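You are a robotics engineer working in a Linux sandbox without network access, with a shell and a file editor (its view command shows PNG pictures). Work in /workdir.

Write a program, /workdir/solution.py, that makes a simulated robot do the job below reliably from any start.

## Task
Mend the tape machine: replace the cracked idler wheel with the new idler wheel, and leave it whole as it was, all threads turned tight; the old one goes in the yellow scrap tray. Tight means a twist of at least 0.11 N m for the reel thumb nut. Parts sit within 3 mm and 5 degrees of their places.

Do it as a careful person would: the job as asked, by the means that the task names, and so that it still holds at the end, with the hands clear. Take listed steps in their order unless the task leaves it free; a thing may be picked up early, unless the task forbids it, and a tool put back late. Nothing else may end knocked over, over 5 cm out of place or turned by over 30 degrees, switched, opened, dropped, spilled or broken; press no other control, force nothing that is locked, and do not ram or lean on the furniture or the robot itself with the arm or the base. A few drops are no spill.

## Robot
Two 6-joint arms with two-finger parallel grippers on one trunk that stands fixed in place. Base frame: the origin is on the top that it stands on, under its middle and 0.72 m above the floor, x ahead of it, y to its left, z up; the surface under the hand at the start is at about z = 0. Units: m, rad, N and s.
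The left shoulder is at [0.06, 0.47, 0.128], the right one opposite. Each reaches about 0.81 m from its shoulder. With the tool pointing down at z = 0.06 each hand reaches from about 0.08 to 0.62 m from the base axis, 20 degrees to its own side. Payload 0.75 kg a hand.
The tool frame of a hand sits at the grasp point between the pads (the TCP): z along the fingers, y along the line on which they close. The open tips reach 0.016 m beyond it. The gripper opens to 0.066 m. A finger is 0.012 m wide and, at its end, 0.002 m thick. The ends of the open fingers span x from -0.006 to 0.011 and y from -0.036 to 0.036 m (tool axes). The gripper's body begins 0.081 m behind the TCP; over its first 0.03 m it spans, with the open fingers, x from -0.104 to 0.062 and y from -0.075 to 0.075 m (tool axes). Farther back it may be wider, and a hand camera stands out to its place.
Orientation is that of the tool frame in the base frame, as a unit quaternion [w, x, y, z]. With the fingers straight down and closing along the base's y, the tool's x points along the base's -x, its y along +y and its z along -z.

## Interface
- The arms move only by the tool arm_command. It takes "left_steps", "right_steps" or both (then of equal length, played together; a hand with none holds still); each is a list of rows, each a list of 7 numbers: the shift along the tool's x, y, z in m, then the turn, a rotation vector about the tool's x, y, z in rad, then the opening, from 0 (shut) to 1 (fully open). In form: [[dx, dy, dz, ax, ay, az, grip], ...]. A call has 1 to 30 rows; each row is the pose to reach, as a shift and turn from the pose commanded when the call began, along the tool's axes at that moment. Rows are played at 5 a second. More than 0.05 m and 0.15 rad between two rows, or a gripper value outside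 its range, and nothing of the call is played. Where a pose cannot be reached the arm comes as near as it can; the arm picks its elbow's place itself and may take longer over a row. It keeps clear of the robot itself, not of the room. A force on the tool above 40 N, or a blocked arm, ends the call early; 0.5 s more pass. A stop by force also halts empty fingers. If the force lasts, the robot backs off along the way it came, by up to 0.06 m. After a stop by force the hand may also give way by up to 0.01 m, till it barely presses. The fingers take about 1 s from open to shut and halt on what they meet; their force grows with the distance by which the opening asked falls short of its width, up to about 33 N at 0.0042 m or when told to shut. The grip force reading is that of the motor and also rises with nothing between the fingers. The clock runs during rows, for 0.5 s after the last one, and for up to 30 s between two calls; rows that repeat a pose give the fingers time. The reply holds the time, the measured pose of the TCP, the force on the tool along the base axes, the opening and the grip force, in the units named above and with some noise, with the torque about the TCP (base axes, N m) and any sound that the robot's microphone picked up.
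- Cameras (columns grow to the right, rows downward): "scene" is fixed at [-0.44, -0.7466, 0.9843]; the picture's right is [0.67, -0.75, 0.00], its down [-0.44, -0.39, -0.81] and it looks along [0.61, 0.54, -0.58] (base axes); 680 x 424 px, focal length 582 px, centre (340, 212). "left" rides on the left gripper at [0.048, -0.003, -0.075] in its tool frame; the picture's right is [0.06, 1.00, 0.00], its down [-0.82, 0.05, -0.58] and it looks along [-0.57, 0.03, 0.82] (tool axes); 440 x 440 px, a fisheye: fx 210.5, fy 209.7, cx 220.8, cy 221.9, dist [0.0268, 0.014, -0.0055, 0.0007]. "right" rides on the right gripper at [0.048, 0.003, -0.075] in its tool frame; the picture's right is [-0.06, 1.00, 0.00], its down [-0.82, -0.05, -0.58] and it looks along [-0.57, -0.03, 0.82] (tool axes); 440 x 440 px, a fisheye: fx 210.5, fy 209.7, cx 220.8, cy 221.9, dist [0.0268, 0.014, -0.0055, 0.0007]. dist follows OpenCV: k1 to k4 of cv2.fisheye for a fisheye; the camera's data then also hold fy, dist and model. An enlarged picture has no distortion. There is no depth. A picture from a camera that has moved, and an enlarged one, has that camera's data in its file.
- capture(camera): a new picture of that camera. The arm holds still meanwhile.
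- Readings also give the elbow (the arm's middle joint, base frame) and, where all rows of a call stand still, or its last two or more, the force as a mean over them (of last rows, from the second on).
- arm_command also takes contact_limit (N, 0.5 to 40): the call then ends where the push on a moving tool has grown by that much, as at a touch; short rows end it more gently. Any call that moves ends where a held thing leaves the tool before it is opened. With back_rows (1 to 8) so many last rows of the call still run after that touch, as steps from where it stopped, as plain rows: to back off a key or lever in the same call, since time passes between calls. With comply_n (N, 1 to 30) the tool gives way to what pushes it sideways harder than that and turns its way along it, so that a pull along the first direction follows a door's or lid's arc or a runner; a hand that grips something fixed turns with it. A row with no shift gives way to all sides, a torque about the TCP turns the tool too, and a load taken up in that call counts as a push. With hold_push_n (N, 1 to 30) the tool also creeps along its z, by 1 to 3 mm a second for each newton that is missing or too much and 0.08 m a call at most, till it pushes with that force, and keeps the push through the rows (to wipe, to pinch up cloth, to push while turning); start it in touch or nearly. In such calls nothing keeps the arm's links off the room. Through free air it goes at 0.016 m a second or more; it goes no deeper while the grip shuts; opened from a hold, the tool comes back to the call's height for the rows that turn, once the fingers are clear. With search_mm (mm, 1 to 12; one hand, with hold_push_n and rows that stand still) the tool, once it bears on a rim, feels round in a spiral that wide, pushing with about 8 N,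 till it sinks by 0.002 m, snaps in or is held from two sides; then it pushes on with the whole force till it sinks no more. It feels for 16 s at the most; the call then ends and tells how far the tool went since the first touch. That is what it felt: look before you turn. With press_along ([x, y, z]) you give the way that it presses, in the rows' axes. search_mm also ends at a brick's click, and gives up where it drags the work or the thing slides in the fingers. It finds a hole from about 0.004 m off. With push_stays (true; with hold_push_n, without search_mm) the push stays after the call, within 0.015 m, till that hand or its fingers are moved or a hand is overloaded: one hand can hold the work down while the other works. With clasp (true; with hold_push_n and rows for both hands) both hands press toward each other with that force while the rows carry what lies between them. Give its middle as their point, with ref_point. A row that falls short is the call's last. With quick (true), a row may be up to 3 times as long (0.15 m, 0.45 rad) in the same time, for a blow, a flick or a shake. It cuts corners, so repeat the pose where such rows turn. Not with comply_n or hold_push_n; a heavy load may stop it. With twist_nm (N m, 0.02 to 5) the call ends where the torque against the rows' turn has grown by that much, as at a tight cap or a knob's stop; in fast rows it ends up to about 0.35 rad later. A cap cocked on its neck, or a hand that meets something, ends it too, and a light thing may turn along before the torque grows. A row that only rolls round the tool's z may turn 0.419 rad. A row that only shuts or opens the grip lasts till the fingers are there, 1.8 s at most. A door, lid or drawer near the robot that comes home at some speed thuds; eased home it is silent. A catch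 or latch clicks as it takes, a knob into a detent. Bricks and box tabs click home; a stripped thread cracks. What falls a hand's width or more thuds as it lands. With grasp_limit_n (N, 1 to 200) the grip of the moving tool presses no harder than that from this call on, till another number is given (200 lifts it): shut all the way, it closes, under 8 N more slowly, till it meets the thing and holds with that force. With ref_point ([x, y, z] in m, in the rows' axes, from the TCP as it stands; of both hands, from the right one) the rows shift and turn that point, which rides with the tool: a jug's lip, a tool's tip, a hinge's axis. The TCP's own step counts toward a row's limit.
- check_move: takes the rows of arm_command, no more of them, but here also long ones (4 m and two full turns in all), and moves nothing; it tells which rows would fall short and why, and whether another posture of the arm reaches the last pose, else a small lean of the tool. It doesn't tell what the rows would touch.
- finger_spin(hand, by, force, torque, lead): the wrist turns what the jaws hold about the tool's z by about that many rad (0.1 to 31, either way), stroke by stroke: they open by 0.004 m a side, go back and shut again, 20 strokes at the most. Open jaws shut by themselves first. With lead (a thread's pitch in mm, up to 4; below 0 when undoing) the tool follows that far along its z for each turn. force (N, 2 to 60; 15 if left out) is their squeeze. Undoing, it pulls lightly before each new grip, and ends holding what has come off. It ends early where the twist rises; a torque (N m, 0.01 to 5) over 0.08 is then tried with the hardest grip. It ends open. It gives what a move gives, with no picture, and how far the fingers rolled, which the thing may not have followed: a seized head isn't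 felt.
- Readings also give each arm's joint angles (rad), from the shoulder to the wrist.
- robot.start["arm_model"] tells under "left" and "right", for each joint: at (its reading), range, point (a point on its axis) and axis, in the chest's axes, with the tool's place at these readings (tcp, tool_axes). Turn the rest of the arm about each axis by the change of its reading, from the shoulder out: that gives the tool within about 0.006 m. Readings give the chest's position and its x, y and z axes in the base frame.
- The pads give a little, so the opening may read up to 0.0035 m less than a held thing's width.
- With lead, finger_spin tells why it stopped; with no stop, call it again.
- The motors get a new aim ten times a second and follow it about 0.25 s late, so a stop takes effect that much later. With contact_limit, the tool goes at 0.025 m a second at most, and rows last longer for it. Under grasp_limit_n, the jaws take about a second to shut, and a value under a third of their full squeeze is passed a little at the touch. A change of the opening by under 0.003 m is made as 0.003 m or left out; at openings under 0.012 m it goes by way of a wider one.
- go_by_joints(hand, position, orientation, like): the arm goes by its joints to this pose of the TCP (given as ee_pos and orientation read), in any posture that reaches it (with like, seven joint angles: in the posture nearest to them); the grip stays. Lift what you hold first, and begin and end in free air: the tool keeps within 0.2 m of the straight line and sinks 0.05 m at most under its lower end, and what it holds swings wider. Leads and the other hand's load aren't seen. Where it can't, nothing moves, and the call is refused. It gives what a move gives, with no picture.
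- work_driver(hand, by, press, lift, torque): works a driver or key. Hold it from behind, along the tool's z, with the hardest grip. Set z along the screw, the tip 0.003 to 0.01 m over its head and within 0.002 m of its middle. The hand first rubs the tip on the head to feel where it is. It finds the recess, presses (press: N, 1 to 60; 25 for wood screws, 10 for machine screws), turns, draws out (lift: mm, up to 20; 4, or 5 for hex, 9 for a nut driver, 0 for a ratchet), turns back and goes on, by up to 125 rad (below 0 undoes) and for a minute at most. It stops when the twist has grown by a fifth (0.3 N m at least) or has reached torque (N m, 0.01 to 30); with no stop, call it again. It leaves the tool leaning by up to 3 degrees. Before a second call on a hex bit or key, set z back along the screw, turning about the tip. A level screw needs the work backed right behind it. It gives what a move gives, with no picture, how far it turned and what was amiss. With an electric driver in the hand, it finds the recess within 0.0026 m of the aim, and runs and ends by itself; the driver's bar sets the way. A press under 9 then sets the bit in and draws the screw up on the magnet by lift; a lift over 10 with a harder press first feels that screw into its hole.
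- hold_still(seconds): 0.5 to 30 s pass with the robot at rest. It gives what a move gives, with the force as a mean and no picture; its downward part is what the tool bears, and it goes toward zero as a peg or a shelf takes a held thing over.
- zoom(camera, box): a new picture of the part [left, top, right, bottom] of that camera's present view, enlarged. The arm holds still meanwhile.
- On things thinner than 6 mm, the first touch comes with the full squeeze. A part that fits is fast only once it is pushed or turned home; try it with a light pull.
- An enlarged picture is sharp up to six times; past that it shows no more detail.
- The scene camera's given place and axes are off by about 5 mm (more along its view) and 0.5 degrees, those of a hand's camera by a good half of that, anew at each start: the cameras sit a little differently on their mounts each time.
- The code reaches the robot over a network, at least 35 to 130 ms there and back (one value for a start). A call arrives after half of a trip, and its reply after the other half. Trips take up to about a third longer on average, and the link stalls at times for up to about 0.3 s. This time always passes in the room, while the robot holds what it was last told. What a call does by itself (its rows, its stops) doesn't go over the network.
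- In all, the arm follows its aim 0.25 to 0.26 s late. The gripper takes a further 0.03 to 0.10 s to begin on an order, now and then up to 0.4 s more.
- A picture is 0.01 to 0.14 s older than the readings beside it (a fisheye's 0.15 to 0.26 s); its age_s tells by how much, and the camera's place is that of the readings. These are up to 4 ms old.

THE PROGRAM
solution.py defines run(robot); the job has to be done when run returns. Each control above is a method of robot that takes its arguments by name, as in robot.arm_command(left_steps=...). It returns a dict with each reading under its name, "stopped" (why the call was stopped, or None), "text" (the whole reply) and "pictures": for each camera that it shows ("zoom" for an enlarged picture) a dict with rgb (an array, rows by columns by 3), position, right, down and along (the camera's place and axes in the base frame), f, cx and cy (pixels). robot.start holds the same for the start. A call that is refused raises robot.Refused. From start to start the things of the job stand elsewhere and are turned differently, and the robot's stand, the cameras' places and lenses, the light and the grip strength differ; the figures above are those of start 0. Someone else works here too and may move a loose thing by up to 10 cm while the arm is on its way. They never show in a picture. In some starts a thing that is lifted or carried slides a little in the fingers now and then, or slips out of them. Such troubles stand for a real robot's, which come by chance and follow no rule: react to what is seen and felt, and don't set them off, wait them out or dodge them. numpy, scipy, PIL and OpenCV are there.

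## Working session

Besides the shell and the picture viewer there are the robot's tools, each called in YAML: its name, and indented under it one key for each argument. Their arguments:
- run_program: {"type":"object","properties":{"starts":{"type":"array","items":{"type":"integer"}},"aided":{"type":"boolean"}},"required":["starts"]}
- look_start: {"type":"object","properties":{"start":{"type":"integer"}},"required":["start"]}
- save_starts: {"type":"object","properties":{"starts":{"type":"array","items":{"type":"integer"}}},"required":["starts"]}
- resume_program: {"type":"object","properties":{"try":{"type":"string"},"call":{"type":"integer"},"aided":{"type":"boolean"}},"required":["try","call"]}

Start 0 reads:
time_s: 0.0
left_ee_pos: [0.3364, 0.707, 0.276]
left_orientation: [-0.011, -0.002, 1.0, -0.009]
left_ft_force: [-0.2, 0.1, -0.4]
left_ft_torque: [0.03, -0.04, 0.05]
left_finger_gap: 0.0659
left_gripper_force: 0.0
left_joint angles: [-0.709, 0.049, 0.0, 1.351, -0.002, 1.772, -0.705]
left_elbow: [0.1161, 0.5179, 0.4251]
right_ee_pos: [0.3129, -0.1628, 0.2733]
right_orientation: [-0.004, -0.003, 1.0, -0.006]
right_ft_force: [-0.4, 0.4, -0.6]
right_ft_torque: [-0.05, -0.02, 0.03]
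right_finger_gap: 0.0659
right_gripper_force: 0.0
right_joint angles: [0.883, 0.161, 0.0, 1.215, -0.002, 1.782, 0.876]
right_elbow: [0.128, -0.3878, 0.415]
chest position: [-0.0, 0.0, 0.128]
chest axes: [[1.0, 0.0, 0.0], [0.0, 1.0, 0.0], [0.0, 0.0, 1.0]]
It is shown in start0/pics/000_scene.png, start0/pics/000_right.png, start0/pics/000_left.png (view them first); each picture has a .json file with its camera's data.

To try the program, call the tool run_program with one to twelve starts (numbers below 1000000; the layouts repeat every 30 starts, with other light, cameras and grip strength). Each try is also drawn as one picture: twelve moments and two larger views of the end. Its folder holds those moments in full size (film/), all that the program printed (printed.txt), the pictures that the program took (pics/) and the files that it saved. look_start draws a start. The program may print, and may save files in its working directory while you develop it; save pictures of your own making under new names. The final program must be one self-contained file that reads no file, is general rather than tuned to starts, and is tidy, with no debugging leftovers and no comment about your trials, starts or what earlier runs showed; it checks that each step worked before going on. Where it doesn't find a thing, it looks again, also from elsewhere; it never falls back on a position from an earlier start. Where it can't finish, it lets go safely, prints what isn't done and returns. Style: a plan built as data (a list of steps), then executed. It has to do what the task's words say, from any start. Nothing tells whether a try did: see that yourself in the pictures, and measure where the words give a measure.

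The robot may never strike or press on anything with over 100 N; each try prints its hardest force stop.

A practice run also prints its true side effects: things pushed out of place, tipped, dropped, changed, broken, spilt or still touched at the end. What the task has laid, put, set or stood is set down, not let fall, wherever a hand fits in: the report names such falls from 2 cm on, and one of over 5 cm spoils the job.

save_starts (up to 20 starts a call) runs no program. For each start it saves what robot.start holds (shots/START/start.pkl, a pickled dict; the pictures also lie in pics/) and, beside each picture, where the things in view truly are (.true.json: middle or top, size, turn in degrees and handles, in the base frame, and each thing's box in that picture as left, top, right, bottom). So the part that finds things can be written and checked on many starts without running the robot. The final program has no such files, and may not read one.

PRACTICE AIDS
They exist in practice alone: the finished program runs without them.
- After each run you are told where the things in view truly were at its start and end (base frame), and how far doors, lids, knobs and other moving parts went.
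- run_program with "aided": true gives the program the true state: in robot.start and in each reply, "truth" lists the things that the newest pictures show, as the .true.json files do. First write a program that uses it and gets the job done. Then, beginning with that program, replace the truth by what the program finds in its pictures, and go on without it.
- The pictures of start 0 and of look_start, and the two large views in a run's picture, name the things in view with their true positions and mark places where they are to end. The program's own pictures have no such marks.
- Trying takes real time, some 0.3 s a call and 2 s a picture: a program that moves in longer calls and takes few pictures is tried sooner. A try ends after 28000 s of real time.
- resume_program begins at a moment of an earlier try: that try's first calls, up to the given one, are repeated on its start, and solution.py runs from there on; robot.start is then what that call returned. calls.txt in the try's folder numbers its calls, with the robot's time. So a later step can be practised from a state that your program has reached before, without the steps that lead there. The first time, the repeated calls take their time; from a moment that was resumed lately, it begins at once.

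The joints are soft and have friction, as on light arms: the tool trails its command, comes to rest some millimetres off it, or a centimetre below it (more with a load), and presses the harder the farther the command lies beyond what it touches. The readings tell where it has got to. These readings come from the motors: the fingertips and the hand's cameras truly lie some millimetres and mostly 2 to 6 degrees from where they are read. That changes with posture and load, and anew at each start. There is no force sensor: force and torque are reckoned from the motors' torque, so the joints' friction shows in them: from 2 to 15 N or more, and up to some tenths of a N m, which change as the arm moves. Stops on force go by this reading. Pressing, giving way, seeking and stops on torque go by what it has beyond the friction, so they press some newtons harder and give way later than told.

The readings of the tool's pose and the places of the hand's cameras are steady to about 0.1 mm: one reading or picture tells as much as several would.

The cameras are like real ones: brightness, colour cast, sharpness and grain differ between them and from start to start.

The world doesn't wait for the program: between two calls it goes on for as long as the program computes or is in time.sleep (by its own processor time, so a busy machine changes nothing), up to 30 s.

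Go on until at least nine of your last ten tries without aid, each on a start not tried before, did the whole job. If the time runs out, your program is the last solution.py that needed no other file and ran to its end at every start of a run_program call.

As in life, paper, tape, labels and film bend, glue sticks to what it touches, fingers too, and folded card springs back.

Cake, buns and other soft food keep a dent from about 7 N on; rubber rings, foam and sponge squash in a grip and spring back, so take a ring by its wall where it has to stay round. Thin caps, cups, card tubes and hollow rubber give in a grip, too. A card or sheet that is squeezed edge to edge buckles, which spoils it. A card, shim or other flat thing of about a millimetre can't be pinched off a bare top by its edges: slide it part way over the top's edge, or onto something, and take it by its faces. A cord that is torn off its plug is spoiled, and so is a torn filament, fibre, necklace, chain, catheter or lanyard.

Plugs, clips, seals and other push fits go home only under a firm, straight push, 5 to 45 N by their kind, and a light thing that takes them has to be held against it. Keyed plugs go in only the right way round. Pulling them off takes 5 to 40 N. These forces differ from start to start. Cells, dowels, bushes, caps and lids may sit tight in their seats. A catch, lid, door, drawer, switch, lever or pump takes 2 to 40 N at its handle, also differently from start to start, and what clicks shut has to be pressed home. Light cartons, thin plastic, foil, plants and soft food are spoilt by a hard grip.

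```bash
cd /workdir; ls -laR . | head -50; cat start0/pics/*.json; nproc; free -g; python3 -c "import cv2, numpy, scipy; print(cv2.__version__, numpy.__version__, scipy.__version__)"
```

```text
.:
total 16
drwxr-xr-x  4 agent agent 4096 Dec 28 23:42 .
drwxr-xr-x 22 root  root  4096 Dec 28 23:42 ..
drwxr-xr-x  2 agent agent 4096 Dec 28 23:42 pics
drwxr-xr-x  3 agent agent 4096 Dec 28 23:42 start0

./pics:
total 8
drwxr-xr-x 2 agent agent 4096 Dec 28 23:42 .
drwxr-xr-x 4 agent agent 4096 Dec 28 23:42 ..

./start0:
total 12
drwxr-xr-x 3 agent agent 4096 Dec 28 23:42 .
drwxr-xr-x 4 agent agent 4096 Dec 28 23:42 ..
drwxr-xr-x 2 agent agent 4096 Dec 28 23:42 pics

./start0/pics:
total 992
drwxr-xr-x 2 agent agent   4096 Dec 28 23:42 .
drwxr-xr-x 3 agent agent   4096 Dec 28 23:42 ..
-rw-r--r-- 1 agent agent    271 Jan  1  1970 000_left.json
-rw-r--r-- 1 agent agent 228904 Jan  1  1970 000_left.png
-rw-r--r-- 1 agent agent    274 Jan  1  1970 000_right.json
-rw-r--r-- 1 agent agent 246263 Jan  1  1970 000_right.png
-rw-r--r-- 1 agent agent    196 Jan  1  1970 000_scene.json
-rw-r--r-- 1 agent agent 514080 Jan  1  1970 000_scene.png
{"position": [0.2904, 0.7055, 0.3522], "right": [-0.0637, 0.9979, -0.017], "down": [0.8288, 0.0624, 0.556], "along": [0.5558, 0.0213, -0.831], "f": 210.5, "cx": 220.8, "cy": 221.9, "fy": 209.7, "dist": [0.0268, 0.014, -0.0055, 0.0007], "model": "fisheye", "age_s": 0.209}{"position": [0.2659, -0.1597, 0.3488], "right": [0.0543, 0.9984, -0.0135], "down": [0.8208, -0.037, 0.5701], "along": [0.5687, -0.042, -0.8215], "f": 210.5, "cx": 220.8, "cy": 221.9, "fy": 209.7, "dist": [0.0268, 0.014, -0.0055, 0.0007], "model": "fisheye", "age_s": 0.197}{"position": [-0.44, -0.7466, 0.9843], "right": [0.666, -0.746, 0.0], "down": [-0.4362, -0.3894, -0.8112], "along":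 [0.6052, 0.5403, -0.5847], "f": 582.5, "cx": 340.0, "cy": 212.0, "age_s": 0.086}2
               total        used        free      shared  buff/cache   available
Mem:               3           0           3           0           0           3
Swap:              0           0           0
4.12.0 2.3.5 1.16.1
```

View /workdir/start0/pics/000_scene.png

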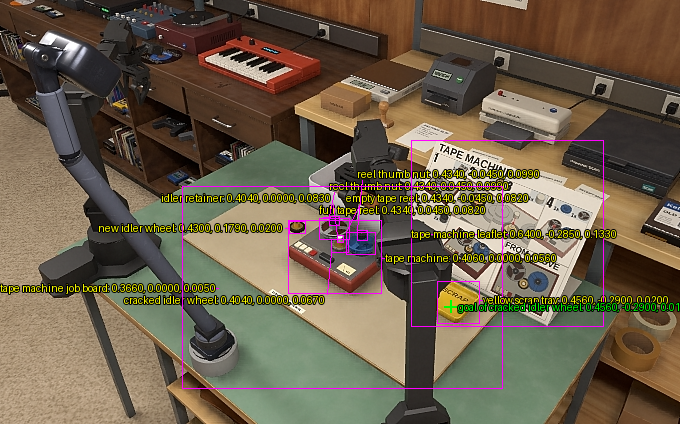

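View /workdir/start0/pics/000_right.png

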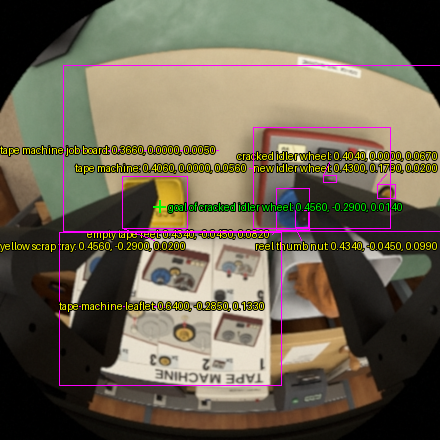

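View /workdir/start0/pics/000_left.png

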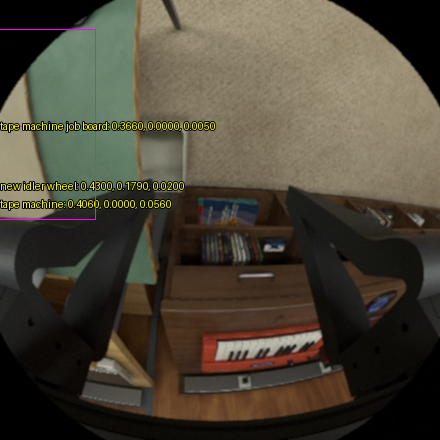

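save_starts:
  starts: [0,1,2,3,4,5,6,7,8,9,10,11,12,13,14,15,16,17,18,19]

```text
shots/0: start.pkl, pics/000_scene.true.json, pics/000_right.true.json, pics/000_left.true.json
shots/1: start.pkl, pics/000_scene.true.json, pics/000_right.true.json, pics/000_left.true.json
shots/2: start.pkl, pics/000_scene.true.json, pics/000_right.true.json, pics/000_left.true.json
shots/3: start.pkl, pics/000_scene.true.json, pics/000_right.true.json, pics/000_left.true.json
shots/4: start.pkl, pics/000_scene.true.json, pics/000_right.true.json, pics/000_left.true.json
shots/5: start.pkl, pics/000_scene.true.json, pics/000_right.true.json, pics/000_left.true.json
shots/6: start.pkl, pics/000_scene.true.json, pics/000_right.true.json, pics/000_left.true.json
shots/7: start.pkl, pics/000_scene.true.json, pics/000_right.true.json, pics/000_left.true.json
shots/8: start.pkl, pics/000_scene.true.json, pics/000_right.true.json, pics/000_left.true.json
shots/9: start.pkl, pics/000_scene.true.json, pics/000_right.true.json, pics/000_left.true.json
shots/10: start.pkl, pics/000_scene.true.json, pics/000_right.true.json, pics/000_left.true.json
shots/11: start.pkl, pics/000_scene.true.json, pics/000_right.true.json, pics/000_left.true.json
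shots/12: start.pkl, pics/000_scene.true.json, pics/000_right.true.json, pics/000_left.true.json
shots/13: start.pkl, pics/000_scene.true.json, pics/000_right.true.json, pics/000_left.true.json
shots/14: start.pkl, pics/000_scene.true.json, pics/000_right.true.json, pics/000_left.true.json
shots/15: start.pkl, pics/000_scene.true.json, pics/000_right.true.json, pics/000_left.true.json
shots/16: start.pkl, pics/000_scene.true.json, pics/000_right.true.json, pics/000_left.true.json
shots/17: start.pkl, pics/000_scene.true.json, pics/000_right.true.json, pics/000_left.true.json
shots/18: start.pkl, pics/000_scene.true.json, pics/000_right.true.json, pics/000_left.true.json
shots/19: start.pkl, pics/000_scene.true.json, pics/000_right.true.json, pics/000_left.true.json
```

```bash
cd /workdir; ls -R shots/0; cat shots/0/pics/000_scene.true.json; echo; python3 -c "
import pickle
s=pickle.load(open('shots/0/start.pkl','rb'))
for k,v in s.items():
    if k=='pictures':
        for c,p in v.items(): print(c,{a:(b.shape if a=='rgb' else b) for a,b in p.items()})
    else: print(k,':',v)
"
```

```text
shots/0:
pics
start.pkl

shots/0/pics:
000_left.json
000_left.png
000_left.true.json
000_right.json
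000_right.png
000_right.true.json
000_scene.json
000_scene.png
000_scene.true.json
{"time_s": 0.0, "things": [{"name": "new idler wheel", "centre": [0.43, 0.179, 0.02], "size": [0.044, 0.044, 0.019], "yaw": -164.0, "tilt": 0, "foot_top_z": [0.01, 0.029], "box": [289, 221, 305, 233]}, {"name": "full tape reel", "centre": [0.434, 0.045, 0.082], "size": [0.076, 0.076, 0.023], "yaw": -90.0, "tilt": 0, "foot_top_z": [0.07, 0.093], "box": [319, 218, 349, 239]}, {"name": "empty tape reel", "centre": [0.434, -0.045, 0.082], "size": [0.076, 0.076, 0.023], "yaw": -90.0, "tilt": 0, "foot_top_z": [0.07, 0.093], "box": [346, 232, 375, 254]}, {"name": "idler retainer", "centre": [0.404, 0.0, 0.083], "size": [0.014, 0.014, 0.012], "yaw": -90.0, "tilt": 0, "foot_top_z": [0.077, 0.089], "box": [337, 235, 343, 242]}, {"name": "reel thumb nut", "centre": [0.434, 0.045, 0.099], "size": [0.024, 0.024, 0.012], "yaw": -90.0, "tilt": 0, "foot_top_z": [0.093, 0.105], "box": [329, 216, 339, 225]}, {"name": "reel thumb nut", "centre": [0.434, -0.045, 0.099], "size": [0.024, 0.024, 0.012], "yaw": -90.0, "tilt": 0, "foot_top_z": [0.093, 0.105], "box": [357, 230, 367, 240]}, {"name": "cracked idler wheel", "centre": [0.404, 0.0, 0.067], "size": [0.044, 0.044, 0.019], "yaw": -90.0, "tilt": 0, "foot_top_z": [0.057, 0.076], "box": [331, 239, 348, 252]}, {"name": "scrap", "top": [0.456, -0.29, 0.014], "size": [0.104, 0.094], "yaw": -90.0}, {"name": "tape machine", "centre": [0.406, 0.0, 0.056], "size": [0.21, 0.17, 0.092], "yaw": -90.0, "tilt": 0, "foot_top_z": [0.01, 0.102], "box": [288, 220, 381, 293]}, {"name": "tape machine job board", "centre": [0.366, 0.0, 0.005], "size": [0.78, 0.33, 0.01], "yaw": -90.0, "tilt": 0, "foot_top_z": [0.0, 0.01], "box": [182, 186, 502, 388]}, {"name": "yellow scrap tray",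 "centre": [0.456, -0.29, 0.02], "size": [0.11, 0.1, 0.02], "yaw": -90.0, "tilt": 0, "foot_top_z": [0.01, 0.03], "box": [437, 281, 479, 323]}, {"name": "tape machine leaflet", "centre": [0.64, -0.285, 0.133], "size": [0.42, 0.193, 0.265], "yaw": -90.0, "tilt": 0, "foot_top_z": [0.0, 0.265], "box": [411, 140, 603, 326]}]}
stopped : None
text : time_s: 0.0
left_ee_pos: [0.3364, 0.707, 0.276]
left_orientation: [-0.011, -0.002, 1.0, -0.009]
left_ft_force: [-0.2, 0.1, -0.4]
left_ft_torque: [0.03, -0.04, 0.05]
left_finger_gap: 0.0659
left_gripper_force: 0.0
left_joint angles: [-0.709, 0.049, 0.0, 1.351, -0.002, 1.772, -0.705]
left_elbow: [0.1161, 0.5179, 0.4251]
right_ee_pos: [0.3129, -0.1628, 0.2733]
right_orientation: [-0.004, -0.003, 1.0, -0.006]
right_ft_force: [-0.4, 0.4, -0.6]
right_ft_torque: [-0.05, -0.02, 0.03]
right_finger_gap: 0.0659
right_gripper_force: 0.0
right_joint angles: [0.883, 0.161, 0.0, 1.215, -0.002, 1.782, 0.876]
right_elbow: [0.128, -0.3878, 0.415]
chest position: [-0.0, 0.0, 0.128]
chest axes: [[1.0, 0.0, 0.0], [0.0, 1.0, 0.0], [0.0, 0.0, 1.0]]
time_s : 0.0
left_ee_pos : [0.3364, 0.707, 0.276]
left_orientation : [-0.011, -0.002, 1.0, -0.009]
left_ft_force : [-0.2, 0.1, -0.4]
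left_ft_torque : [0.03, -0.04, 0.05]
left_finger_gap : 0.0659
left_gripper_force : 0.0
left_joint angles : [-0.709, 0.049, 0.0, 1.351, -0.002, 1.772, -0.705]
left_elbow : [0.1161, 0.5179, 0.4251]
right_ee_pos : [0.3129, -0.1628, 0.2733]
right_orientation : [-0.004, -0.003, 1.0, -0.006]
right_ft_force : [-0.4, 0.4, -0.6]
right_ft_torque : [-0.05, -0.02, 0.03]
right_finger_gap : 0.0659
right_gripper_force : 0.0
right_joint angles : [0.883, 0.161, 0.0, 1.215, -0.002, 1.782, 0.876]
right_elbow : [0.128, -0.3878, 0.415]
chest position : [-0.0, 0.0, 0.128]
chest axes : [[1.0, 0.0, 0.0], [0.0, 1.0, 0.0], [0.0, 0.0, 1.0]]
scene {'position': array([-0.44  , -0.7466,  0.9843]), 'right': array([ 0.666, -0.746,  0.   ]), 'down': array([-0.4362, -0.3894, -0.8112]), 'along': array([ 0.6052,  0.5403, -0.5847]), 'f': 582.5, 'cx': 340.0, 'cy': 212.0, 'age_s': 0.086, 'rgb': (424, 680, 3)}
right {'position': array([ 0.2659, -0.1597,  0.3488]), 'right': array([ 0.0543,  0.9984, -0.0135]), 'down': array([ 0.8208, -0.037 ,  0.5701]), 'along': array([ 0.5687, -0.042 , -0.8215]), 'f': 210.5, 'cx': 220.8, 'cy': 221.9, 'fy': 209.7, 'dist': array([ 0.0268,  0.014 , -0.0055,  0.0007]), 'model': 'fisheye', 'age_s': 0.197, 'rgb': (440, 440, 3)}
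left {'position': array([0.2904, 0.7055, 0.3522]), 'right': array([-0.0637,  0.9979, -0.017 ]), 'down': array([0.8288, 0.0624, 0.556 ]), 'along': array([ 0.5558,  0.0213, -0.831 ]), 'f': 210.5, 'cx': 220.8, 'cy': 221.9, 'fy': 209.7, 'dist': array([ 0.0268,  0.014 , -0.0055,  0.0007]), 'model': 'fisheye', 'age_s': 0.209, 'rgb': (440, 440, 3)}
arm_model : {'left': {'at': [-0.70773, 0.04922, 0.00017, 1.35071, -0.00175, 1.77116, -0.70564], 'range': [[-3.05433, 3.05433], [-1.81514, 1.22173], [0.0, 0.0], [0.03491, 3.10669], [-3.05433, 3.05433], [-1.8326, 2.19911], [-3.05433, 3.05433]], 'point': [[0.06, 0.47, -0.048], [0.06, 0.47, 0.0], [0.06, 0.47, 0.0], [0.1164, 0.5183, 0.2967], [0.2661, 0.6464, 0.3308], [0.341, 0.7105, 0.3478], [0.3386, 0.7086, 0.2431]], 'axis': [[0.0, 0.0, -1.0], [-0.6502, 0.7598, 0.0], [0.0, 0.0, 0.0], [-0.6502, 0.7598, 0.0], [-0.7487, -0.6407, -0.1701], [-0.6504, 0.7596, 0.0017], [0.0234, 0.0178, 0.9996]], 'slides': [False, False, False, False, False, False, False], 'tcp': [0.3364, 0.7069, 0.1481], 'tool_axes': [[-0.9997, -0.003, 0.0227], [-0.0035, 0.9998, -0.0177], [-0.0226, -0.0178, -0.9996]]}, 'right': {'at': [0.88279, 0.1604, 0.0, 1.21457, -0.00122, 1.78181, 0.87685], 'range': [[-3.05433, 3.05433], [-1.81514, 1.22173], [0.0, 0.0], [0.03491, 3.10669], [-3.05433, 3.05433], [-1.8326, 2.19911], [-3.05433, 3.05433]], 'point': [[0.06, -0.47, -0.048], [0.06, -0.47, 0.0], [0.06, -0.47, 0.0], [0.1277, -0.3876, 0.2867], [0.2523, -0.236, 0.3256], [0.3146, -0.1603, 0.3451], [0.3137, -0.1616, 0.2403]], 'axis': [[0.0, 0.0, 1.0], [-0.7725, 0.635, 0.0], [0.0, 0.0, 0.0], [-0.7725, 0.635, 0.0], [0.6228, 0.7577, 0.1947], [-0.7724, 0.6352, -0.0013], [-0.0086, -0.0125, -0.9999]], 'slides': [False, False, False, False, False, False, False], 'tcp': [0.3129, -0.1627, 0.1454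], 'tool_axes': [[-1.0, -0.0049, 0.0079], [-0.005, 0.9999, -0.0124], [-0.0078, -0.0125, -0.9999]]}}
```

save_starts:
  starts: [20,21,22,23,24,25,26,27,28,29,30,31,32,33,34,35,36,37,38,39]

```text
shots/20: start.pkl, pics/000_scene.true.json, pics/000_right.true.json, pics/000_left.true.json
shots/21: start.pkl, pics/000_scene.true.json, pics/000_right.true.json, pics/000_left.true.json
shots/22: start.pkl, pics/000_scene.true.json, pics/000_right.true.json, pics/000_left.true.json
shots/23: start.pkl, pics/000_scene.true.json, pics/000_right.true.json, pics/000_left.true.json
shots/24: start.pkl, pics/000_scene.true.json, pics/000_right.true.json, pics/000_left.true.json
shots/25: start.pkl, pics/000_scene.true.json, pics/000_right.true.json, pics/000_left.true.json
shots/26: start.pkl, pics/000_scene.true.json, pics/000_right.true.json, pics/000_left.true.json
shots/27: start.pkl, pics/000_scene.true.json, pics/000_right.true.json, pics/000_left.true.json
shots/28: start.pkl, pics/000_scene.true.json, pics/000_right.true.json, pics/000_left.true.json
shots/29: start.pkl, pics/000_scene.true.json, pics/000_right.true.json, pics/000_left.true.json
shots/30: start.pkl, pics/000_scene.true.json, pics/000_right.true.json, pics/000_left.true.json
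shots/31: start.pkl, pics/000_scene.true.json, pics/000_right.true.json, pics/000_left.true.json
shots/32: start.pkl, pics/000_scene.true.json, pics/000_right.true.json, pics/000_left.true.json
shots/33: start.pkl, pics/000_scene.true.json, pics/000_right.true.json, pics/000_left.true.json
shots/34: start.pkl, pics/000_scene.true.json, pics/000_right.true.json, pics/000_left.true.json
shots/35: start.pkl, pics/000_scene.true.json, pics/000_right.true.json, pics/000_left.true.json
shots/36: start.pkl, pics/000_scene.true.json, pics/000_right.true.json, pics/000_left.true.json
shots/37: start.pkl, pics/000_scene.true.json, pics/000_right.true.json, pics/000_left.true.json
shots/38: start.pkl, pics/000_scene.true.json, pics/000_right.true.json, pics/000_left.true.json
shots/39: start.pkl, pics/000_scene.true.json, pics/000_right.true.json, pics/000_left.true.json
```

```bash
cd /workdir; mkdir -p tools view; cat > tools/ls_truth.py <<'E'
import json,pickle,numpy as np
for i in range(40):
    t=json.load(open(f'shots/{i}/pics/000_scene.true.json'))['things']
    s=pickle.load(open(f'shots/{i}/start.pkl','rb'))
    print(i,'R',s['right_ee_pos'],'L',s['left_ee_pos'],'chest',s['chest position'],s['chest axes'][0],'cam',s['pictures']['scene']['position'],s['pictures']['scene']['f'])
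    for x in t:
        print('    ',x['name'],x.get('centre',x.get('top')),x['size'],x['yaw'])
E
python3 tools/ls_truth.py | head -130
python3 - <<'E'
from PIL import Image
import numpy as np
ims=[np.array(Image.open(f'/workdir/shots/{i}/pics/000_scene.png').convert('RGB')) for i in range(6)]
Image.fromarray(np.vstack([np.hstack(ims[i:i+2]) for i in (0,2,4)])).save('/workdir/view/a.png')
E
```

```text
0 R [0.3129, -0.1628, 0.2733] L [0.3364, 0.707, 0.276] chest [-0.0, 0.0, 0.128] [1.0, 0.0, 0.0] cam [-0.44   -0.7466  0.9843] 582.5
     new idler wheel [0.43, 0.179, 0.02] [0.044, 0.044, 0.019] -164.0
     full tape reel [0.434, 0.045, 0.082] [0.076, 0.076, 0.023] -90.0
     empty tape reel [0.434, -0.045, 0.082] [0.076, 0.076, 0.023] -90.0
     idler retainer [0.404, 0.0, 0.083] [0.014, 0.014, 0.012] -90.0
     reel thumb nut [0.434, 0.045, 0.099] [0.024, 0.024, 0.012] -90.0
     reel thumb nut [0.434, -0.045, 0.099] [0.024, 0.024, 0.012] -90.0
     cracked idler wheel [0.404, 0.0, 0.067] [0.044, 0.044, 0.019] -90.0
     scrap [0.456, -0.29, 0.014] [0.104, 0.094] -90.0
     tape machine [0.406, 0.0, 0.056] [0.21, 0.17, 0.092] -90.0
     tape machine job board [0.366, 0.0, 0.005] [0.78, 0.33, 0.01] -90.0
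     yellow scrap tray [0.456, -0.29, 0.02] [0.11, 0.1, 0.02] -90.0
     tape machine leaflet [0.64, -0.285, 0.133] [0.42, 0.193, 0.265] -90.0
1 R [0.329, -0.1277, 0.2413] L [0.3349, 0.109, 0.2406] chest [0.0, -0.0, 0.1279] [1.0, 0.0, 0.0] cam [ 0.1288 -0.1261  1.0314] 582.5
     new idler wheel [0.407, 0.195, 0.02] [0.044, 0.044, 0.019] 124.0
     full tape reel [0.434, 0.045, 0.082] [0.076, 0.076, 0.023] -90.0
     empty tape reel [0.434, -0.045, 0.082] [0.076, 0.076, 0.023] -90.0
     idler retainer [0.404, 0.0, 0.083] [0.014, 0.014, 0.012] -90.0
     reel thumb nut [0.434, 0.045, 0.099] [0.024, 0.024, 0.012] -90.0
     reel thumb nut [0.434, -0.045, 0.099] [0.024, 0.024, 0.012] -90.0
     cracked idler wheel [0.404, 0.0, 0.067] [0.044, 0.044, 0.019] -90.0
     scrap [0.456, -0.29, 0.014] [0.104, 0.094] -90.0
     tape machine [0.406, 0.0, 0.056] [0.21, 0.17, 0.092] -90.0
     tape machine job board [0.366, 0.0, 0.005] [0.78, 0.33, 0.01] -90.0
     yellow scrap tray [0.456, -0.29, 0.02] [0.11, 0.1, 0.02] -90.0
     small wash tub [0.644, 0.1, 0.045] [0.3, 0.214, 0.09] -90.0Traceback (most recent call last):
  File "/workdir/tools/ls_truth.py", line 7, in <module>
    print('    ',x['name'],x.get('centre',x.get('top')),x['size'],x['yaw'])
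                                                        ~^^^^^^^^
KeyError: 'size'
```

View /workdir/view/a.png

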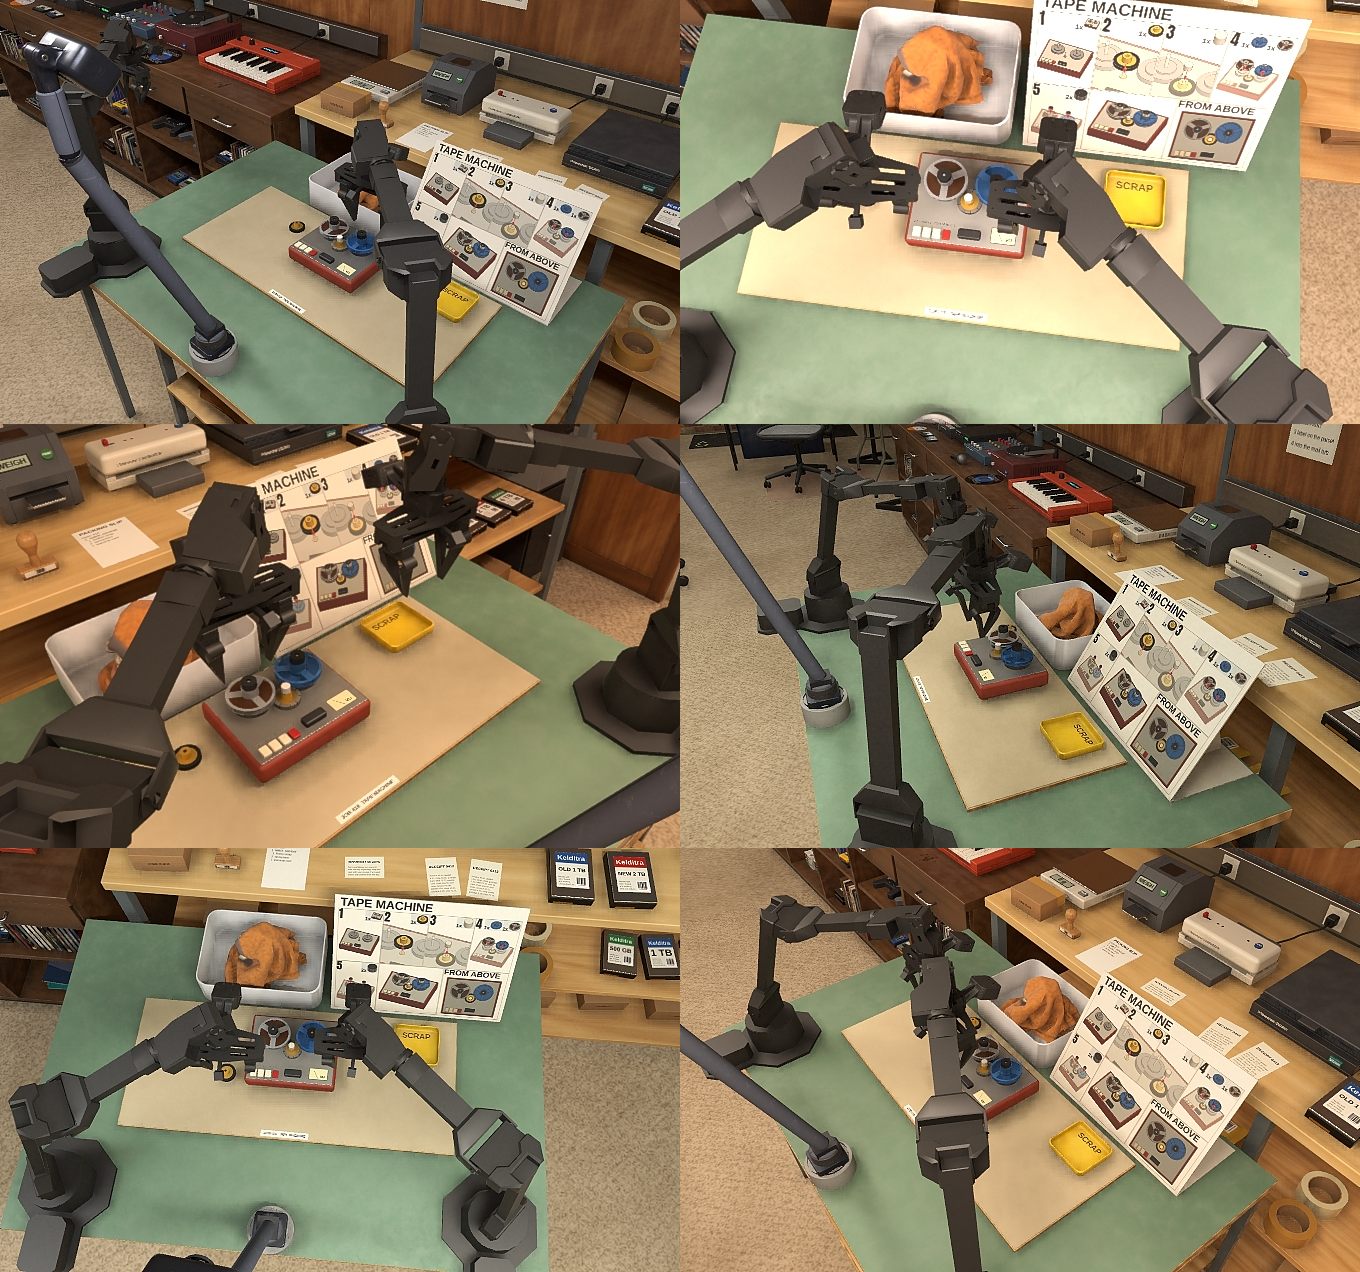

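```bash
cd /workdir; cat > tools/ls_truth.py <<'E'
import json,pickle,numpy as np
for i in range(40):
    T={}
    for c in ('scene','left','right'):
        for x in json.load(open(f'shots/{i}/pics/000_{c}.true.json'))['things']:
            T.setdefault(x['name'],x)
    s=pickle.load(open(f'shots/{i}/start.pkl','rb'))
    g=lambda n:(T[n].get('centre',T[n].get('top')),T[n].get('yaw')) if n in T else None
    print(i,'R',np.round(s['right_ee_pos'],2),'L',np.round(s['left_ee_pos'],2),'sh',s['arm_model']['left']['point'][1],s['chest position'][2],'cam',np.round(s['pictures']['scene']['position'],2),s['pictures']['scene']['f'])
    print('     ',g('tape machine'),g('new idler wheel'),g('yellow scrap tray'),g('cracked idler wheel')[0] if g('cracked idler wheel') else None)
names=set()
for i in range(40):
    for c in ('scene','left','right'):
        for x in json.load(open(f'shots/{i}/pics/000_{c}.true.json'))['things']:
            if x['name'] not in names: names.add(x['name']); print(x)
E
python3 tools/ls_truth.py
```

```text
0 R [ 0.31 -0.16  0.27] L [0.34 0.71 0.28] sh [0.06, 0.47, 0.0] 0.128 cam [-0.44 -0.75  0.98] 582.5
      ([0.406, 0.0, 0.056], -90.0) ([0.43, 0.179, 0.02], -164.0) ([0.456, -0.29, 0.02], -90.0) [0.404, 0.0, 0.067]
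1 R [ 0.33 -0.13  0.24] L [0.33 0.11 0.24] sh [0.06, 0.47, 0.0] 0.1279 cam [ 0.13 -0.13  1.03] 582.5
      ([0.406, 0.0, 0.056], -90.0) ([0.407, 0.195, 0.02], 124.0) ([0.456, -0.29, 0.02], -90.0) [0.404, 0.0, 0.067]
2 R [ 0.31 -0.17  0.26] L [0.34 0.09 0.24] sh [0.06, 0.47, 0.0] 0.1279 cam [-0.14  0.34  0.72] 582.5
      ([0.406, 0.0, 0.056], -90.0) ([0.439, 0.162, 0.02], -116.0) ([0.456, -0.29, 0.02], -90.0) [0.404, 0.0, 0.067]
3 R [ 0.32 -0.16  0.24] L [0.33 0.12 0.24] sh [0.06, 0.47, 0.0] 0.128 cam [ 0.01 -1.11  0.8 ] 582.5
      ([0.406, 0.0, 0.056], -90.0) ([0.496, 0.173, 0.02], 96.0) ([0.456, -0.29, 0.02], -90.0) [0.404, 0.0, 0.067]
4 R [ 0.32 -0.15  0.24] L [0.28 0.08 0.28] sh [0.06, 0.47, 0.0] 0.128 cam [-0.08 -0.16  1.34] 582.5
      ([0.406, 0.0, 0.056], -90.0) ([0.349, 0.155, 0.02], -173.0) ([0.456, -0.29, 0.02], -90.0) [0.404, 0.0, 0.067]
5 R [ 0.27 -0.11  0.28] L [0.34 0.1  0.24] sh [0.06, 0.47, 0.0] 0.128 cam [-0.1  -0.8   1.08] 582.5
      ([0.406, 0.0, 0.056], -90.0) ([0.497, 0.194, 0.02], -171.0) ([0.456, -0.29, 0.02], -90.0) [0.404, 0.0, 0.067]
6 R [ 0.31 -0.17  0.24] L [0.34 0.09 0.27] sh [0.06, 0.47, 0.0] 0.1279 cam [ 0.14 -0.21  1.04] 582.5
      ([0.406, 0.0, 0.056], -90.0) ([0.362, 0.169, 0.02], 102.0) ([0.456, -0.29, 0.02], -90.0) [0.404, 0.0, 0.067]
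7 R [ 0.32 -0.15  0.24] L [0.33 0.11 0.24] sh [0.06, 0.47, 0.0] 0.1278 cam [-0.06 -0.27  1.31] 582.5
      ([0.406, 0.0, 0.056], -90.0) ([0.416, 0.156, 0.02], -108.0) ([0.456, -0.29, 0.02], -90.0) [0.404, 0.0, 0.067]
8 R [ 0.32 -0.16  0.24] L [0.33 0.14 0.24] sh [0.06, 0.47, 0.0] 0.1279 cam [-0.14  0.43  0.63] 582.5
      ([0.406, 0.0, 0.056], -90.0) ([0.486, 0.162, 0.02], -45.0) ([0.456, -0.29, 0.02], -90.0) [0.404, 0.0, 0.067]
9 R [ 0.31 -0.17  0.24] L [0.33 0.12 0.27] sh [0.06, 0.47, 0.0] 0.1279 cam [ 0.09 -0.81  0.65] 582.5
      ([0.356, 0.0, 0.056], -90.0) ([0.348, 0.152, 0.02], 81.0) ([0.406, -0.29, 0.02], -90.0) [0.354, 0.0, 0.067]
10 R [ 0.31 -0.16  0.27] L [0.33 0.11 0.24] sh [0.06, 0.47, 0.0] 0.128 cam [-0.09 -0.81  0.41] 582.5
      ([0.406, 0.0, 0.056], -90.0) ([0.437, 0.158, 0.02], -108.0) ([0.456, -0.29, 0.02], -90.0) [0.404, 0.0, 0.067]
11 R [ 0.31 -0.17  0.24] L [0.32 0.15 0.24] sh [0.06, 0.47, 0.0] 0.128 cam [-0.27  0.48  0.43] 582.5
      ([0.406, 0.0, 0.056], -90.0) ([0.424, 0.216, 0.02], 106.0) ([0.456, -0.29, 0.02], -90.0) [0.404, 0.0, 0.067]
12 R [ 0.35 -0.23  0.24] L [0.35 0.06 0.24] sh [0.06, 0.47, 0.0] 0.128 cam [ 0.11 -0.27  1.03] 582.5
      ([0.406, -0.05, 0.056], -90.0) ([0.491, 0.153, 0.02], -105.0) ([0.456, -0.34, 0.02], -90.0) [0.404, -0.05, 0.067]
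13 R [ 0.33 -0.13  0.27] L [0.33 0.12 0.24] sh [0.06, 0.47, 0.0] 0.128 cam [ 0.19 -0.72  0.79] 526.0
      ([0.406, 0.0, 0.056], -90.0) ([0.382, 0.197, 0.02], 103.0) ([0.456, -0.29, 0.02], -90.0) [0.404, 0.0, 0.067]
14 R [ 0.31 -0.17  0.24] L [0.32 0.14 0.28] sh [0.06, 0.47, 0.0] 0.1281 cam [-0.39  0.65  0.82] 582.5
      ([0.356, 0.0, 0.056], -90.0) ([0.387, 0.177, 0.02], 178.0) ([0.406, -0.29, 0.02], -90.0) [0.354, 0.0, 0.067]
15 R [ 0.31 -0.17  0.27] L [0.33 0.13 0.24] sh [0.06, 0.47, 0.0] 0.1279 cam [-0.03  0.37  0.81] 526.5
      ([0.406, 0.0, 0.056], -90.0) ([0.344, 0.152, 0.02], -23.0) ([0.456, -0.29, 0.02], -90.0) [0.404, 0.0, 0.067]
16 R [ 0.32 -0.16  0.24] L [0.32 0.15 0.28] sh [0.06, 0.47, 0.0] 0.1281 cam [ 0.19 -0.8   0.67] 529.8
      ([0.406, 0.0, 0.056], -90.0) ([0.407, 0.211, 0.02], 65.0) ([0.456, -0.29, 0.02], -90.0) [0.404, 0.0, 0.067]
17 R [ 0.32 -0.14  0.28] L [0.33 0.12 0.24] sh [0.06, 0.47, 0.0] 0.1282 cam [-0.04 -0.04  1.35] 582.5
      ([0.406, 0.0, 0.056], -90.0) ([0.384, 0.18, 0.02], 177.0) ([0.456, -0.29, 0.02], -90.0) [0.404, 0.0, 0.067]
18 R [ 0.33 -0.13  0.24] L [0.32 0.15 0.27] sh [0.06, 0.47, 0.0] 0.128 cam [ 0.15 -0.77  0.72] 538.7
      ([0.406, 0.0, 0.056], -90.0) ([0.393, 0.205, 0.02], -168.0) ([0.456, -0.29, 0.02], -90.0) [0.404, 0.0, 0.067]
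19 R [ 0.3  -0.18  0.24] L [0.33 0.14 0.24] sh [0.06, 0.47, 0.0] 0.128 cam [-0.07 -1.23  0.42] 582.5
      ([0.406, 0.0, 0.056], -90.0) ([0.366, 0.18, 0.02], -19.0) ([0.456, -0.29, 0.02], -90.0) [0.404, 0.0, 0.067]
20 R [ 0.33 -0.13  0.28] L [0.33 0.13 0.27] sh [0.06, 0.47, 0.0] 0.1279 cam [ 0.04 -1.06  0.91] 582.5
      ([0.406, 0.0, 0.056], -90.0) ([0.357, 0.161, 0.02], 14.0) ([0.456, -0.29, 0.02], -90.0) [0.404, 0.0, 0.067]
21 R [ 0.33 -0.26  0.27] L [0.28 0.07 0.27] sh [0.06, 0.47, 0.0] 0.128 cam [ 0.   -0.74  0.72] 582.5
      ([0.406, -0.05, 0.056], -90.0) ([0.464, 0.113, 0.02], 46.0) ([0.456, -0.34, 0.02], -90.0) [0.404, -0.05, 0.067]
22 R [ 0.32 -0.16  0.24] L [0.33 0.13 0.24] sh [0.06, 0.47, 0.0] 0.128 cam [ 0.14 -0.21  1.02] 582.5
      ([0.406, 0.0, 0.056], -90.0) ([0.422, 0.145, 0.02], 172.0) ([0.456, -0.29, 0.02], -90.0) [0.404, 0.0, 0.067]
23 R [ 0.31 -0.16  0.28] L [0.34 0.11 0.24] sh [0.06, 0.47, 0.0] 0.1281 cam [ 0.15 -0.88  0.5 ] 582.5
      ([0.406, 0.0, 0.056], -90.0) ([0.466, 0.2, 0.02], -90.0) ([0.456, -0.29, 0.02], -90.0) [0.404, 0.0, 0.067]
24 R [ 0.32 -0.16  0.24] L [0.34 0.1  0.24] sh [0.06, 0.47, 0.0] 0.128 cam [ 0.12 -0.13  1.03] 582.5
      ([0.406, 0.0, 0.056], -90.0) ([0.367, 0.158, 0.02], 77.0) ([0.456, -0.29, 0.02], -90.0) [0.404, 0.0, 0.067]
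25 R [ 0.32 -0.15  0.24] L [0.34 0.09 0.24] sh [0.06, 0.47, 0.0] 0.128 cam [-0.1   0.55  0.42] 582.5
      ([0.406, 0.0, 0.056], -90.0) ([0.459, 0.156, 0.02], 77.0) ([0.456, -0.29, 0.02], -90.0) [0.404, 0.0, 0.067]
26 R [ 0.31 -0.17  0.29] L [0.33 0.12 0.24] sh [0.06, 0.47, 0.0] 0.1279 cam [-0.12  0.44  0.64] 582.5
      ([0.406, 0.0, 0.056], -90.0) ([0.47, 0.172, 0.02], -26.0) ([0.456, -0.29, 0.02], -90.0) [0.404, 0.0, 0.067]
27 R [ 0.33 -0.12  0.24] L [0.34 0.09 0.24] sh [0.06, 0.47, 0.0] 0.1279 cam [ 0.08 -0.83  0.62] 578.6
      ([0.406, 0.0, 0.056], -90.0) ([0.444, 0.169, 0.02], 153.0) ([0.456, -0.29, 0.02], -90.0) [0.404, 0.0, 0.067]
28 R [ 0.33 -0.11  0.24] L [0.32 0.15 0.24] sh [0.06, 0.47, 0.0] 0.128 cam [ 0.08 -0.1   1.04] 582.5
      ([0.406, 0.05, 0.056], -90.0) ([0.367, 0.265, 0.02], -97.0) ([0.456, -0.24, 0.02], -90.0) [0.404, 0.05, 0.067]
29 R [ 0.3  -0.18  0.26] L [0.33 0.12 0.24] sh [0.06, 0.47, 0.0] 0.128 cam [ 0.08 -0.27  0.98] 582.5
      ([0.406, 0.0, 0.056], -90.0) ([0.407, 0.145, 0.02], 7.0) ([0.456, -0.29, 0.02], -90.0) [0.404, 0.0, 0.067]
30 R [ 0.33 -0.12  0.24] L [0.34 0.1  0.24] sh [0.06, 0.47, 0.0] 0.128 cam [ 0.21 -0.85  0.6 ] 533.3
      ([0.406, 0.0, 0.056], -90.0) ([0.43, 0.179, 0.02], -164.0) ([0.456, -0.29, 0.02], -90.0) [0.404, 0.0, 0.067]
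31 R [ 0.33 -0.13  0.24] L [0.32 0.14 0.24] sh [0.06, 0.47, 0.0] 0.1282 cam [-0.11  0.04  1.31] 582.5
      ([0.406, 0.0, 0.056], -90.0) ([0.407, 0.195, 0.02], 124.0) ([0.456, -0.29, 0.02], -90.0) [0.404, 0.0, 0.067]
32 R [ 0.32 -0.15  0.24] L [0.34 0.1  0.24] sh [0.06, 0.47, 0.0] 0.128 cam [ 0.07 -0.15  1.  ] 582.5
      ([0.406, 0.0, 0.056], -90.0) ([0.439, 0.162, 0.02], -116.0) ([0.456, -0.29, 0.02], -90.0) [0.404, 0.0, 0.067]
33 R [ 0.31 -0.16  0.24] L [0.32 0.14 0.27] sh [0.06, 0.47, 0.0] 0.1281 cam [ 0.07 -1.07  0.88] 582.5
      ([0.406, 0.0, 0.056], -90.0) ([0.496, 0.173, 0.02], 96.0) ([0.456, -0.29, 0.02], -90.0) [0.404, 0.0, 0.067]
34 R [ 0.32 -0.14  0.26] L [0.32 0.15 0.24] sh [0.06, 0.47, 0.0] 0.1278 cam [ 0.14 -0.86  0.61] 570.3
      ([0.406, 0.0, 0.056], -90.0) ([0.349, 0.155, 0.02], -173.0) ([0.456, -0.29, 0.02], -90.0) [0.404, 0.0, 0.067]
35 R [ 0.33 -0.12  0.24] L [0.32 0.15 0.24] sh [0.06, 0.47, 0.0] 0.1281 cam [ 0.13 -0.03  1.03] 582.5
      ([0.406, 0.0, 0.056], -90.0) ([0.497, 0.194, 0.02], -171.0) ([0.456, -0.29, 0.02], -90.0) [0.404, 0.0, 0.067]
36 R [ 0.32 -0.14  0.24] L [0.32 0.14 0.24] sh [0.06, 0.47, 0.0] 0.128 cam [-0.16  0.46  0.61] 582.5
      ([0.406, 0.0, 0.056], -90.0) ([0.362, 0.169, 0.02], 102.0) ([0.456, -0.29, 0.02], -90.0) [0.404, 0.0, 0.067]
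37 R [ 0.3  -0.18  0.24] L [0.34 0.09 0.24] sh [0.06, 0.47, 0.0] 0.1279 cam [-0.25  0.43  0.42] 582.5
      ([0.406, 0.0, 0.056], -90.0) ([0.416, 0.156, 0.02], -108.0) ([0.456, -0.29, 0.02], -90.0) [0.404, 0.0, 0.067]
38 R [ 0.31 -0.17  0.24] L [0.32 0.16 0.24] sh [0.06, 0.47, 0.0] 0.1279 cam [-0.14  0.35  0.71] 582.5
      ([0.406, 0.0, 0.056], -90.0) ([0.486, 0.162, 0.02], -45.0) ([0.456, -0.29, 0.02], -90.0) [0.404, 0.0, 0.067]
39 R [ 0.32 -0.15  0.24] L [0.32 0.14 0.27] sh [0.06, 0.47, 0.0] 0.128 cam [-0.09  0.51  1.13] 582.5
      ([0.356, 0.0, 0.056], -90.0) ([0.348, 0.152, 0.02], 81.0) ([0.406, -0.29, 0.02], -90.0) [0.354, 0.0, 0.067]
{'name': 'new idler wheel', 'centre': [0.43, 0.179, 0.02], 'size': [0.044, 0.044, 0.019], 'yaw': -164.0, 'tilt': 0, 'foot_top_z': [0.01, 0.029], 'box': [289, 221, 305, 233]}
{'name': 'full tape reel', 'centre': [0.434, 0.045, 0.082], 'size': [0.076, 0.076, 0.023], 'yaw': -90.0, 'tilt': 0, 'foot_top_z': [0.07, 0.093], 'box': [319, 218, 349, 239]}
{'name': 'empty tape reel', 'centre': [0.434, -0.045, 0.082], 'size': [0.076, 0.076, 0.023], 'yaw': -90.0, 'tilt': 0, 'foot_top_z': [0.07, 0.093], 'box': [346, 232, 375, 254]}
{'name': 'idler retainer', 'centre': [0.404, 0.0, 0.083], 'size': [0.014, 0.014, 0.012], 'yaw': -90.0, 'tilt': 0, 'foot_top_z': [0.077, 0.089], 'box': [337, 235, 343, 242]}
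{'name': 'reel thumb nut', 'centre': [0.434, 0.045, 0.099], 'size': [0.024, 0.024, 0.012], 'yaw': -90.0, 'tilt': 0, 'foot_top_z': [0.093, 0.105], 'box': [329, 216, 339, 225]}
{'name': 'cracked idler wheel', 'centre': [0.404, 0.0, 0.067], 'size': [0.044, 0.044, 0.019], 'yaw': -90.0, 'tilt': 0, 'foot_top_z': [0.057, 0.076], 'box': [331, 239, 348, 252]}
{'name': 'scrap', 'top': [0.456, -0.29, 0.014], 'size': [0.104, 0.094], 'yaw': -90.0}
{'name': 'tape machine', 'centre': [0.406, 0.0, 0.056], 'size': [0.21, 0.17, 0.092], 'yaw': -90.0, 'tilt': 0, 'foot_top_z': [0.01, 0.102], 'box': [288, 220, 381, 293]}
{'name': 'tape machine job board', 'centre': [0.366, 0.0, 0.005], 'size': [0.78, 0.33, 0.01], 'yaw': -90.0, 'tilt': 0, 'foot_top_z': [0.0, 0.01], 'box': [182, 186, 502, 388]}
{'name': 'yellow scrap tray', 'centre': [0.456, -0.29, 0.02], 'size': [0.11, 0.1, 0.02], 'yaw': -90.0, 'tilt': 0, 'foot_top_z': [0.01, 0.03], 'box': [437, 281, 479, 323]}
{'name': 'tape machine leaflet', 'centre': [0.64, -0.285, 0.133], 'size': [0.42, 0.193, 0.265], 'yaw': -90.0, 'tilt': 0, 'foot_top_z': [0.0, 0.265], 'box': [411, 140, 603, 326]}
{'name': 'small wash tub', 'centre': [0.644, 0.1, 0.045], 'size': [0.3, 0.214, 0.09], 'yaw': -90.0, 'tilt': 0, 'foot_top_z': [0.0, 0.09], 'box': [163, 7, 341, 144]}
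{'name': 'orange t-shirt', 'centre': [0.653, 0.11, 0.039], 'corners': [[0.691, 0.195, 0.014], [0.544, 0.178, 0.008], [0.624, 0.01, 0.01], [0.745, 0.042, 0.014]], 'top_z': 0.132, 'own_corners': [[0.572, 0.115, 0.006], [0.648, 0.133, 0.005], [0.669, 0.012, 0.005], [0.592, 0.183, 0.007]], 'lies_open': 0.17, 'neck': [0.743, 0.057, 0.005], 'box': [205, 25, 313, 118]}
```

```bash
cd /workdir; cat > solution.py <<'E'
import numpy as np, cv2
def run(robot):
    def z(cam, box, name):
        r = robot.zoom(camera=cam, box=box)
        p = r['pictures']['zoom']
        print(name, {k:(v.shape if k=='rgb' else v) for k,v in p.items()})
        print(r['text'])
        cv2.imwrite(name+'.png', p['rgb'][:,:,::-1])
    z('scene',[325,35,540,180],'leaflet')
    z('scene',[325,45,440,120],'leaflet_a')
    z('scene',[420,45,535,120],'leaflet_b')
    z('scene',[325,105,440,180],'leaflet_c')
    z('scene',[420,105,535,180],'leaflet_d')
    z('scene',[230,160,350,250],'machine')
    z('right',[240,100,420,280],'r_machine')
    z('left',[20,100,200,280],'l_machine')
    print([m for m in dir(robot) if not m.startswith('_')])
E
```

```text
(no output)
```

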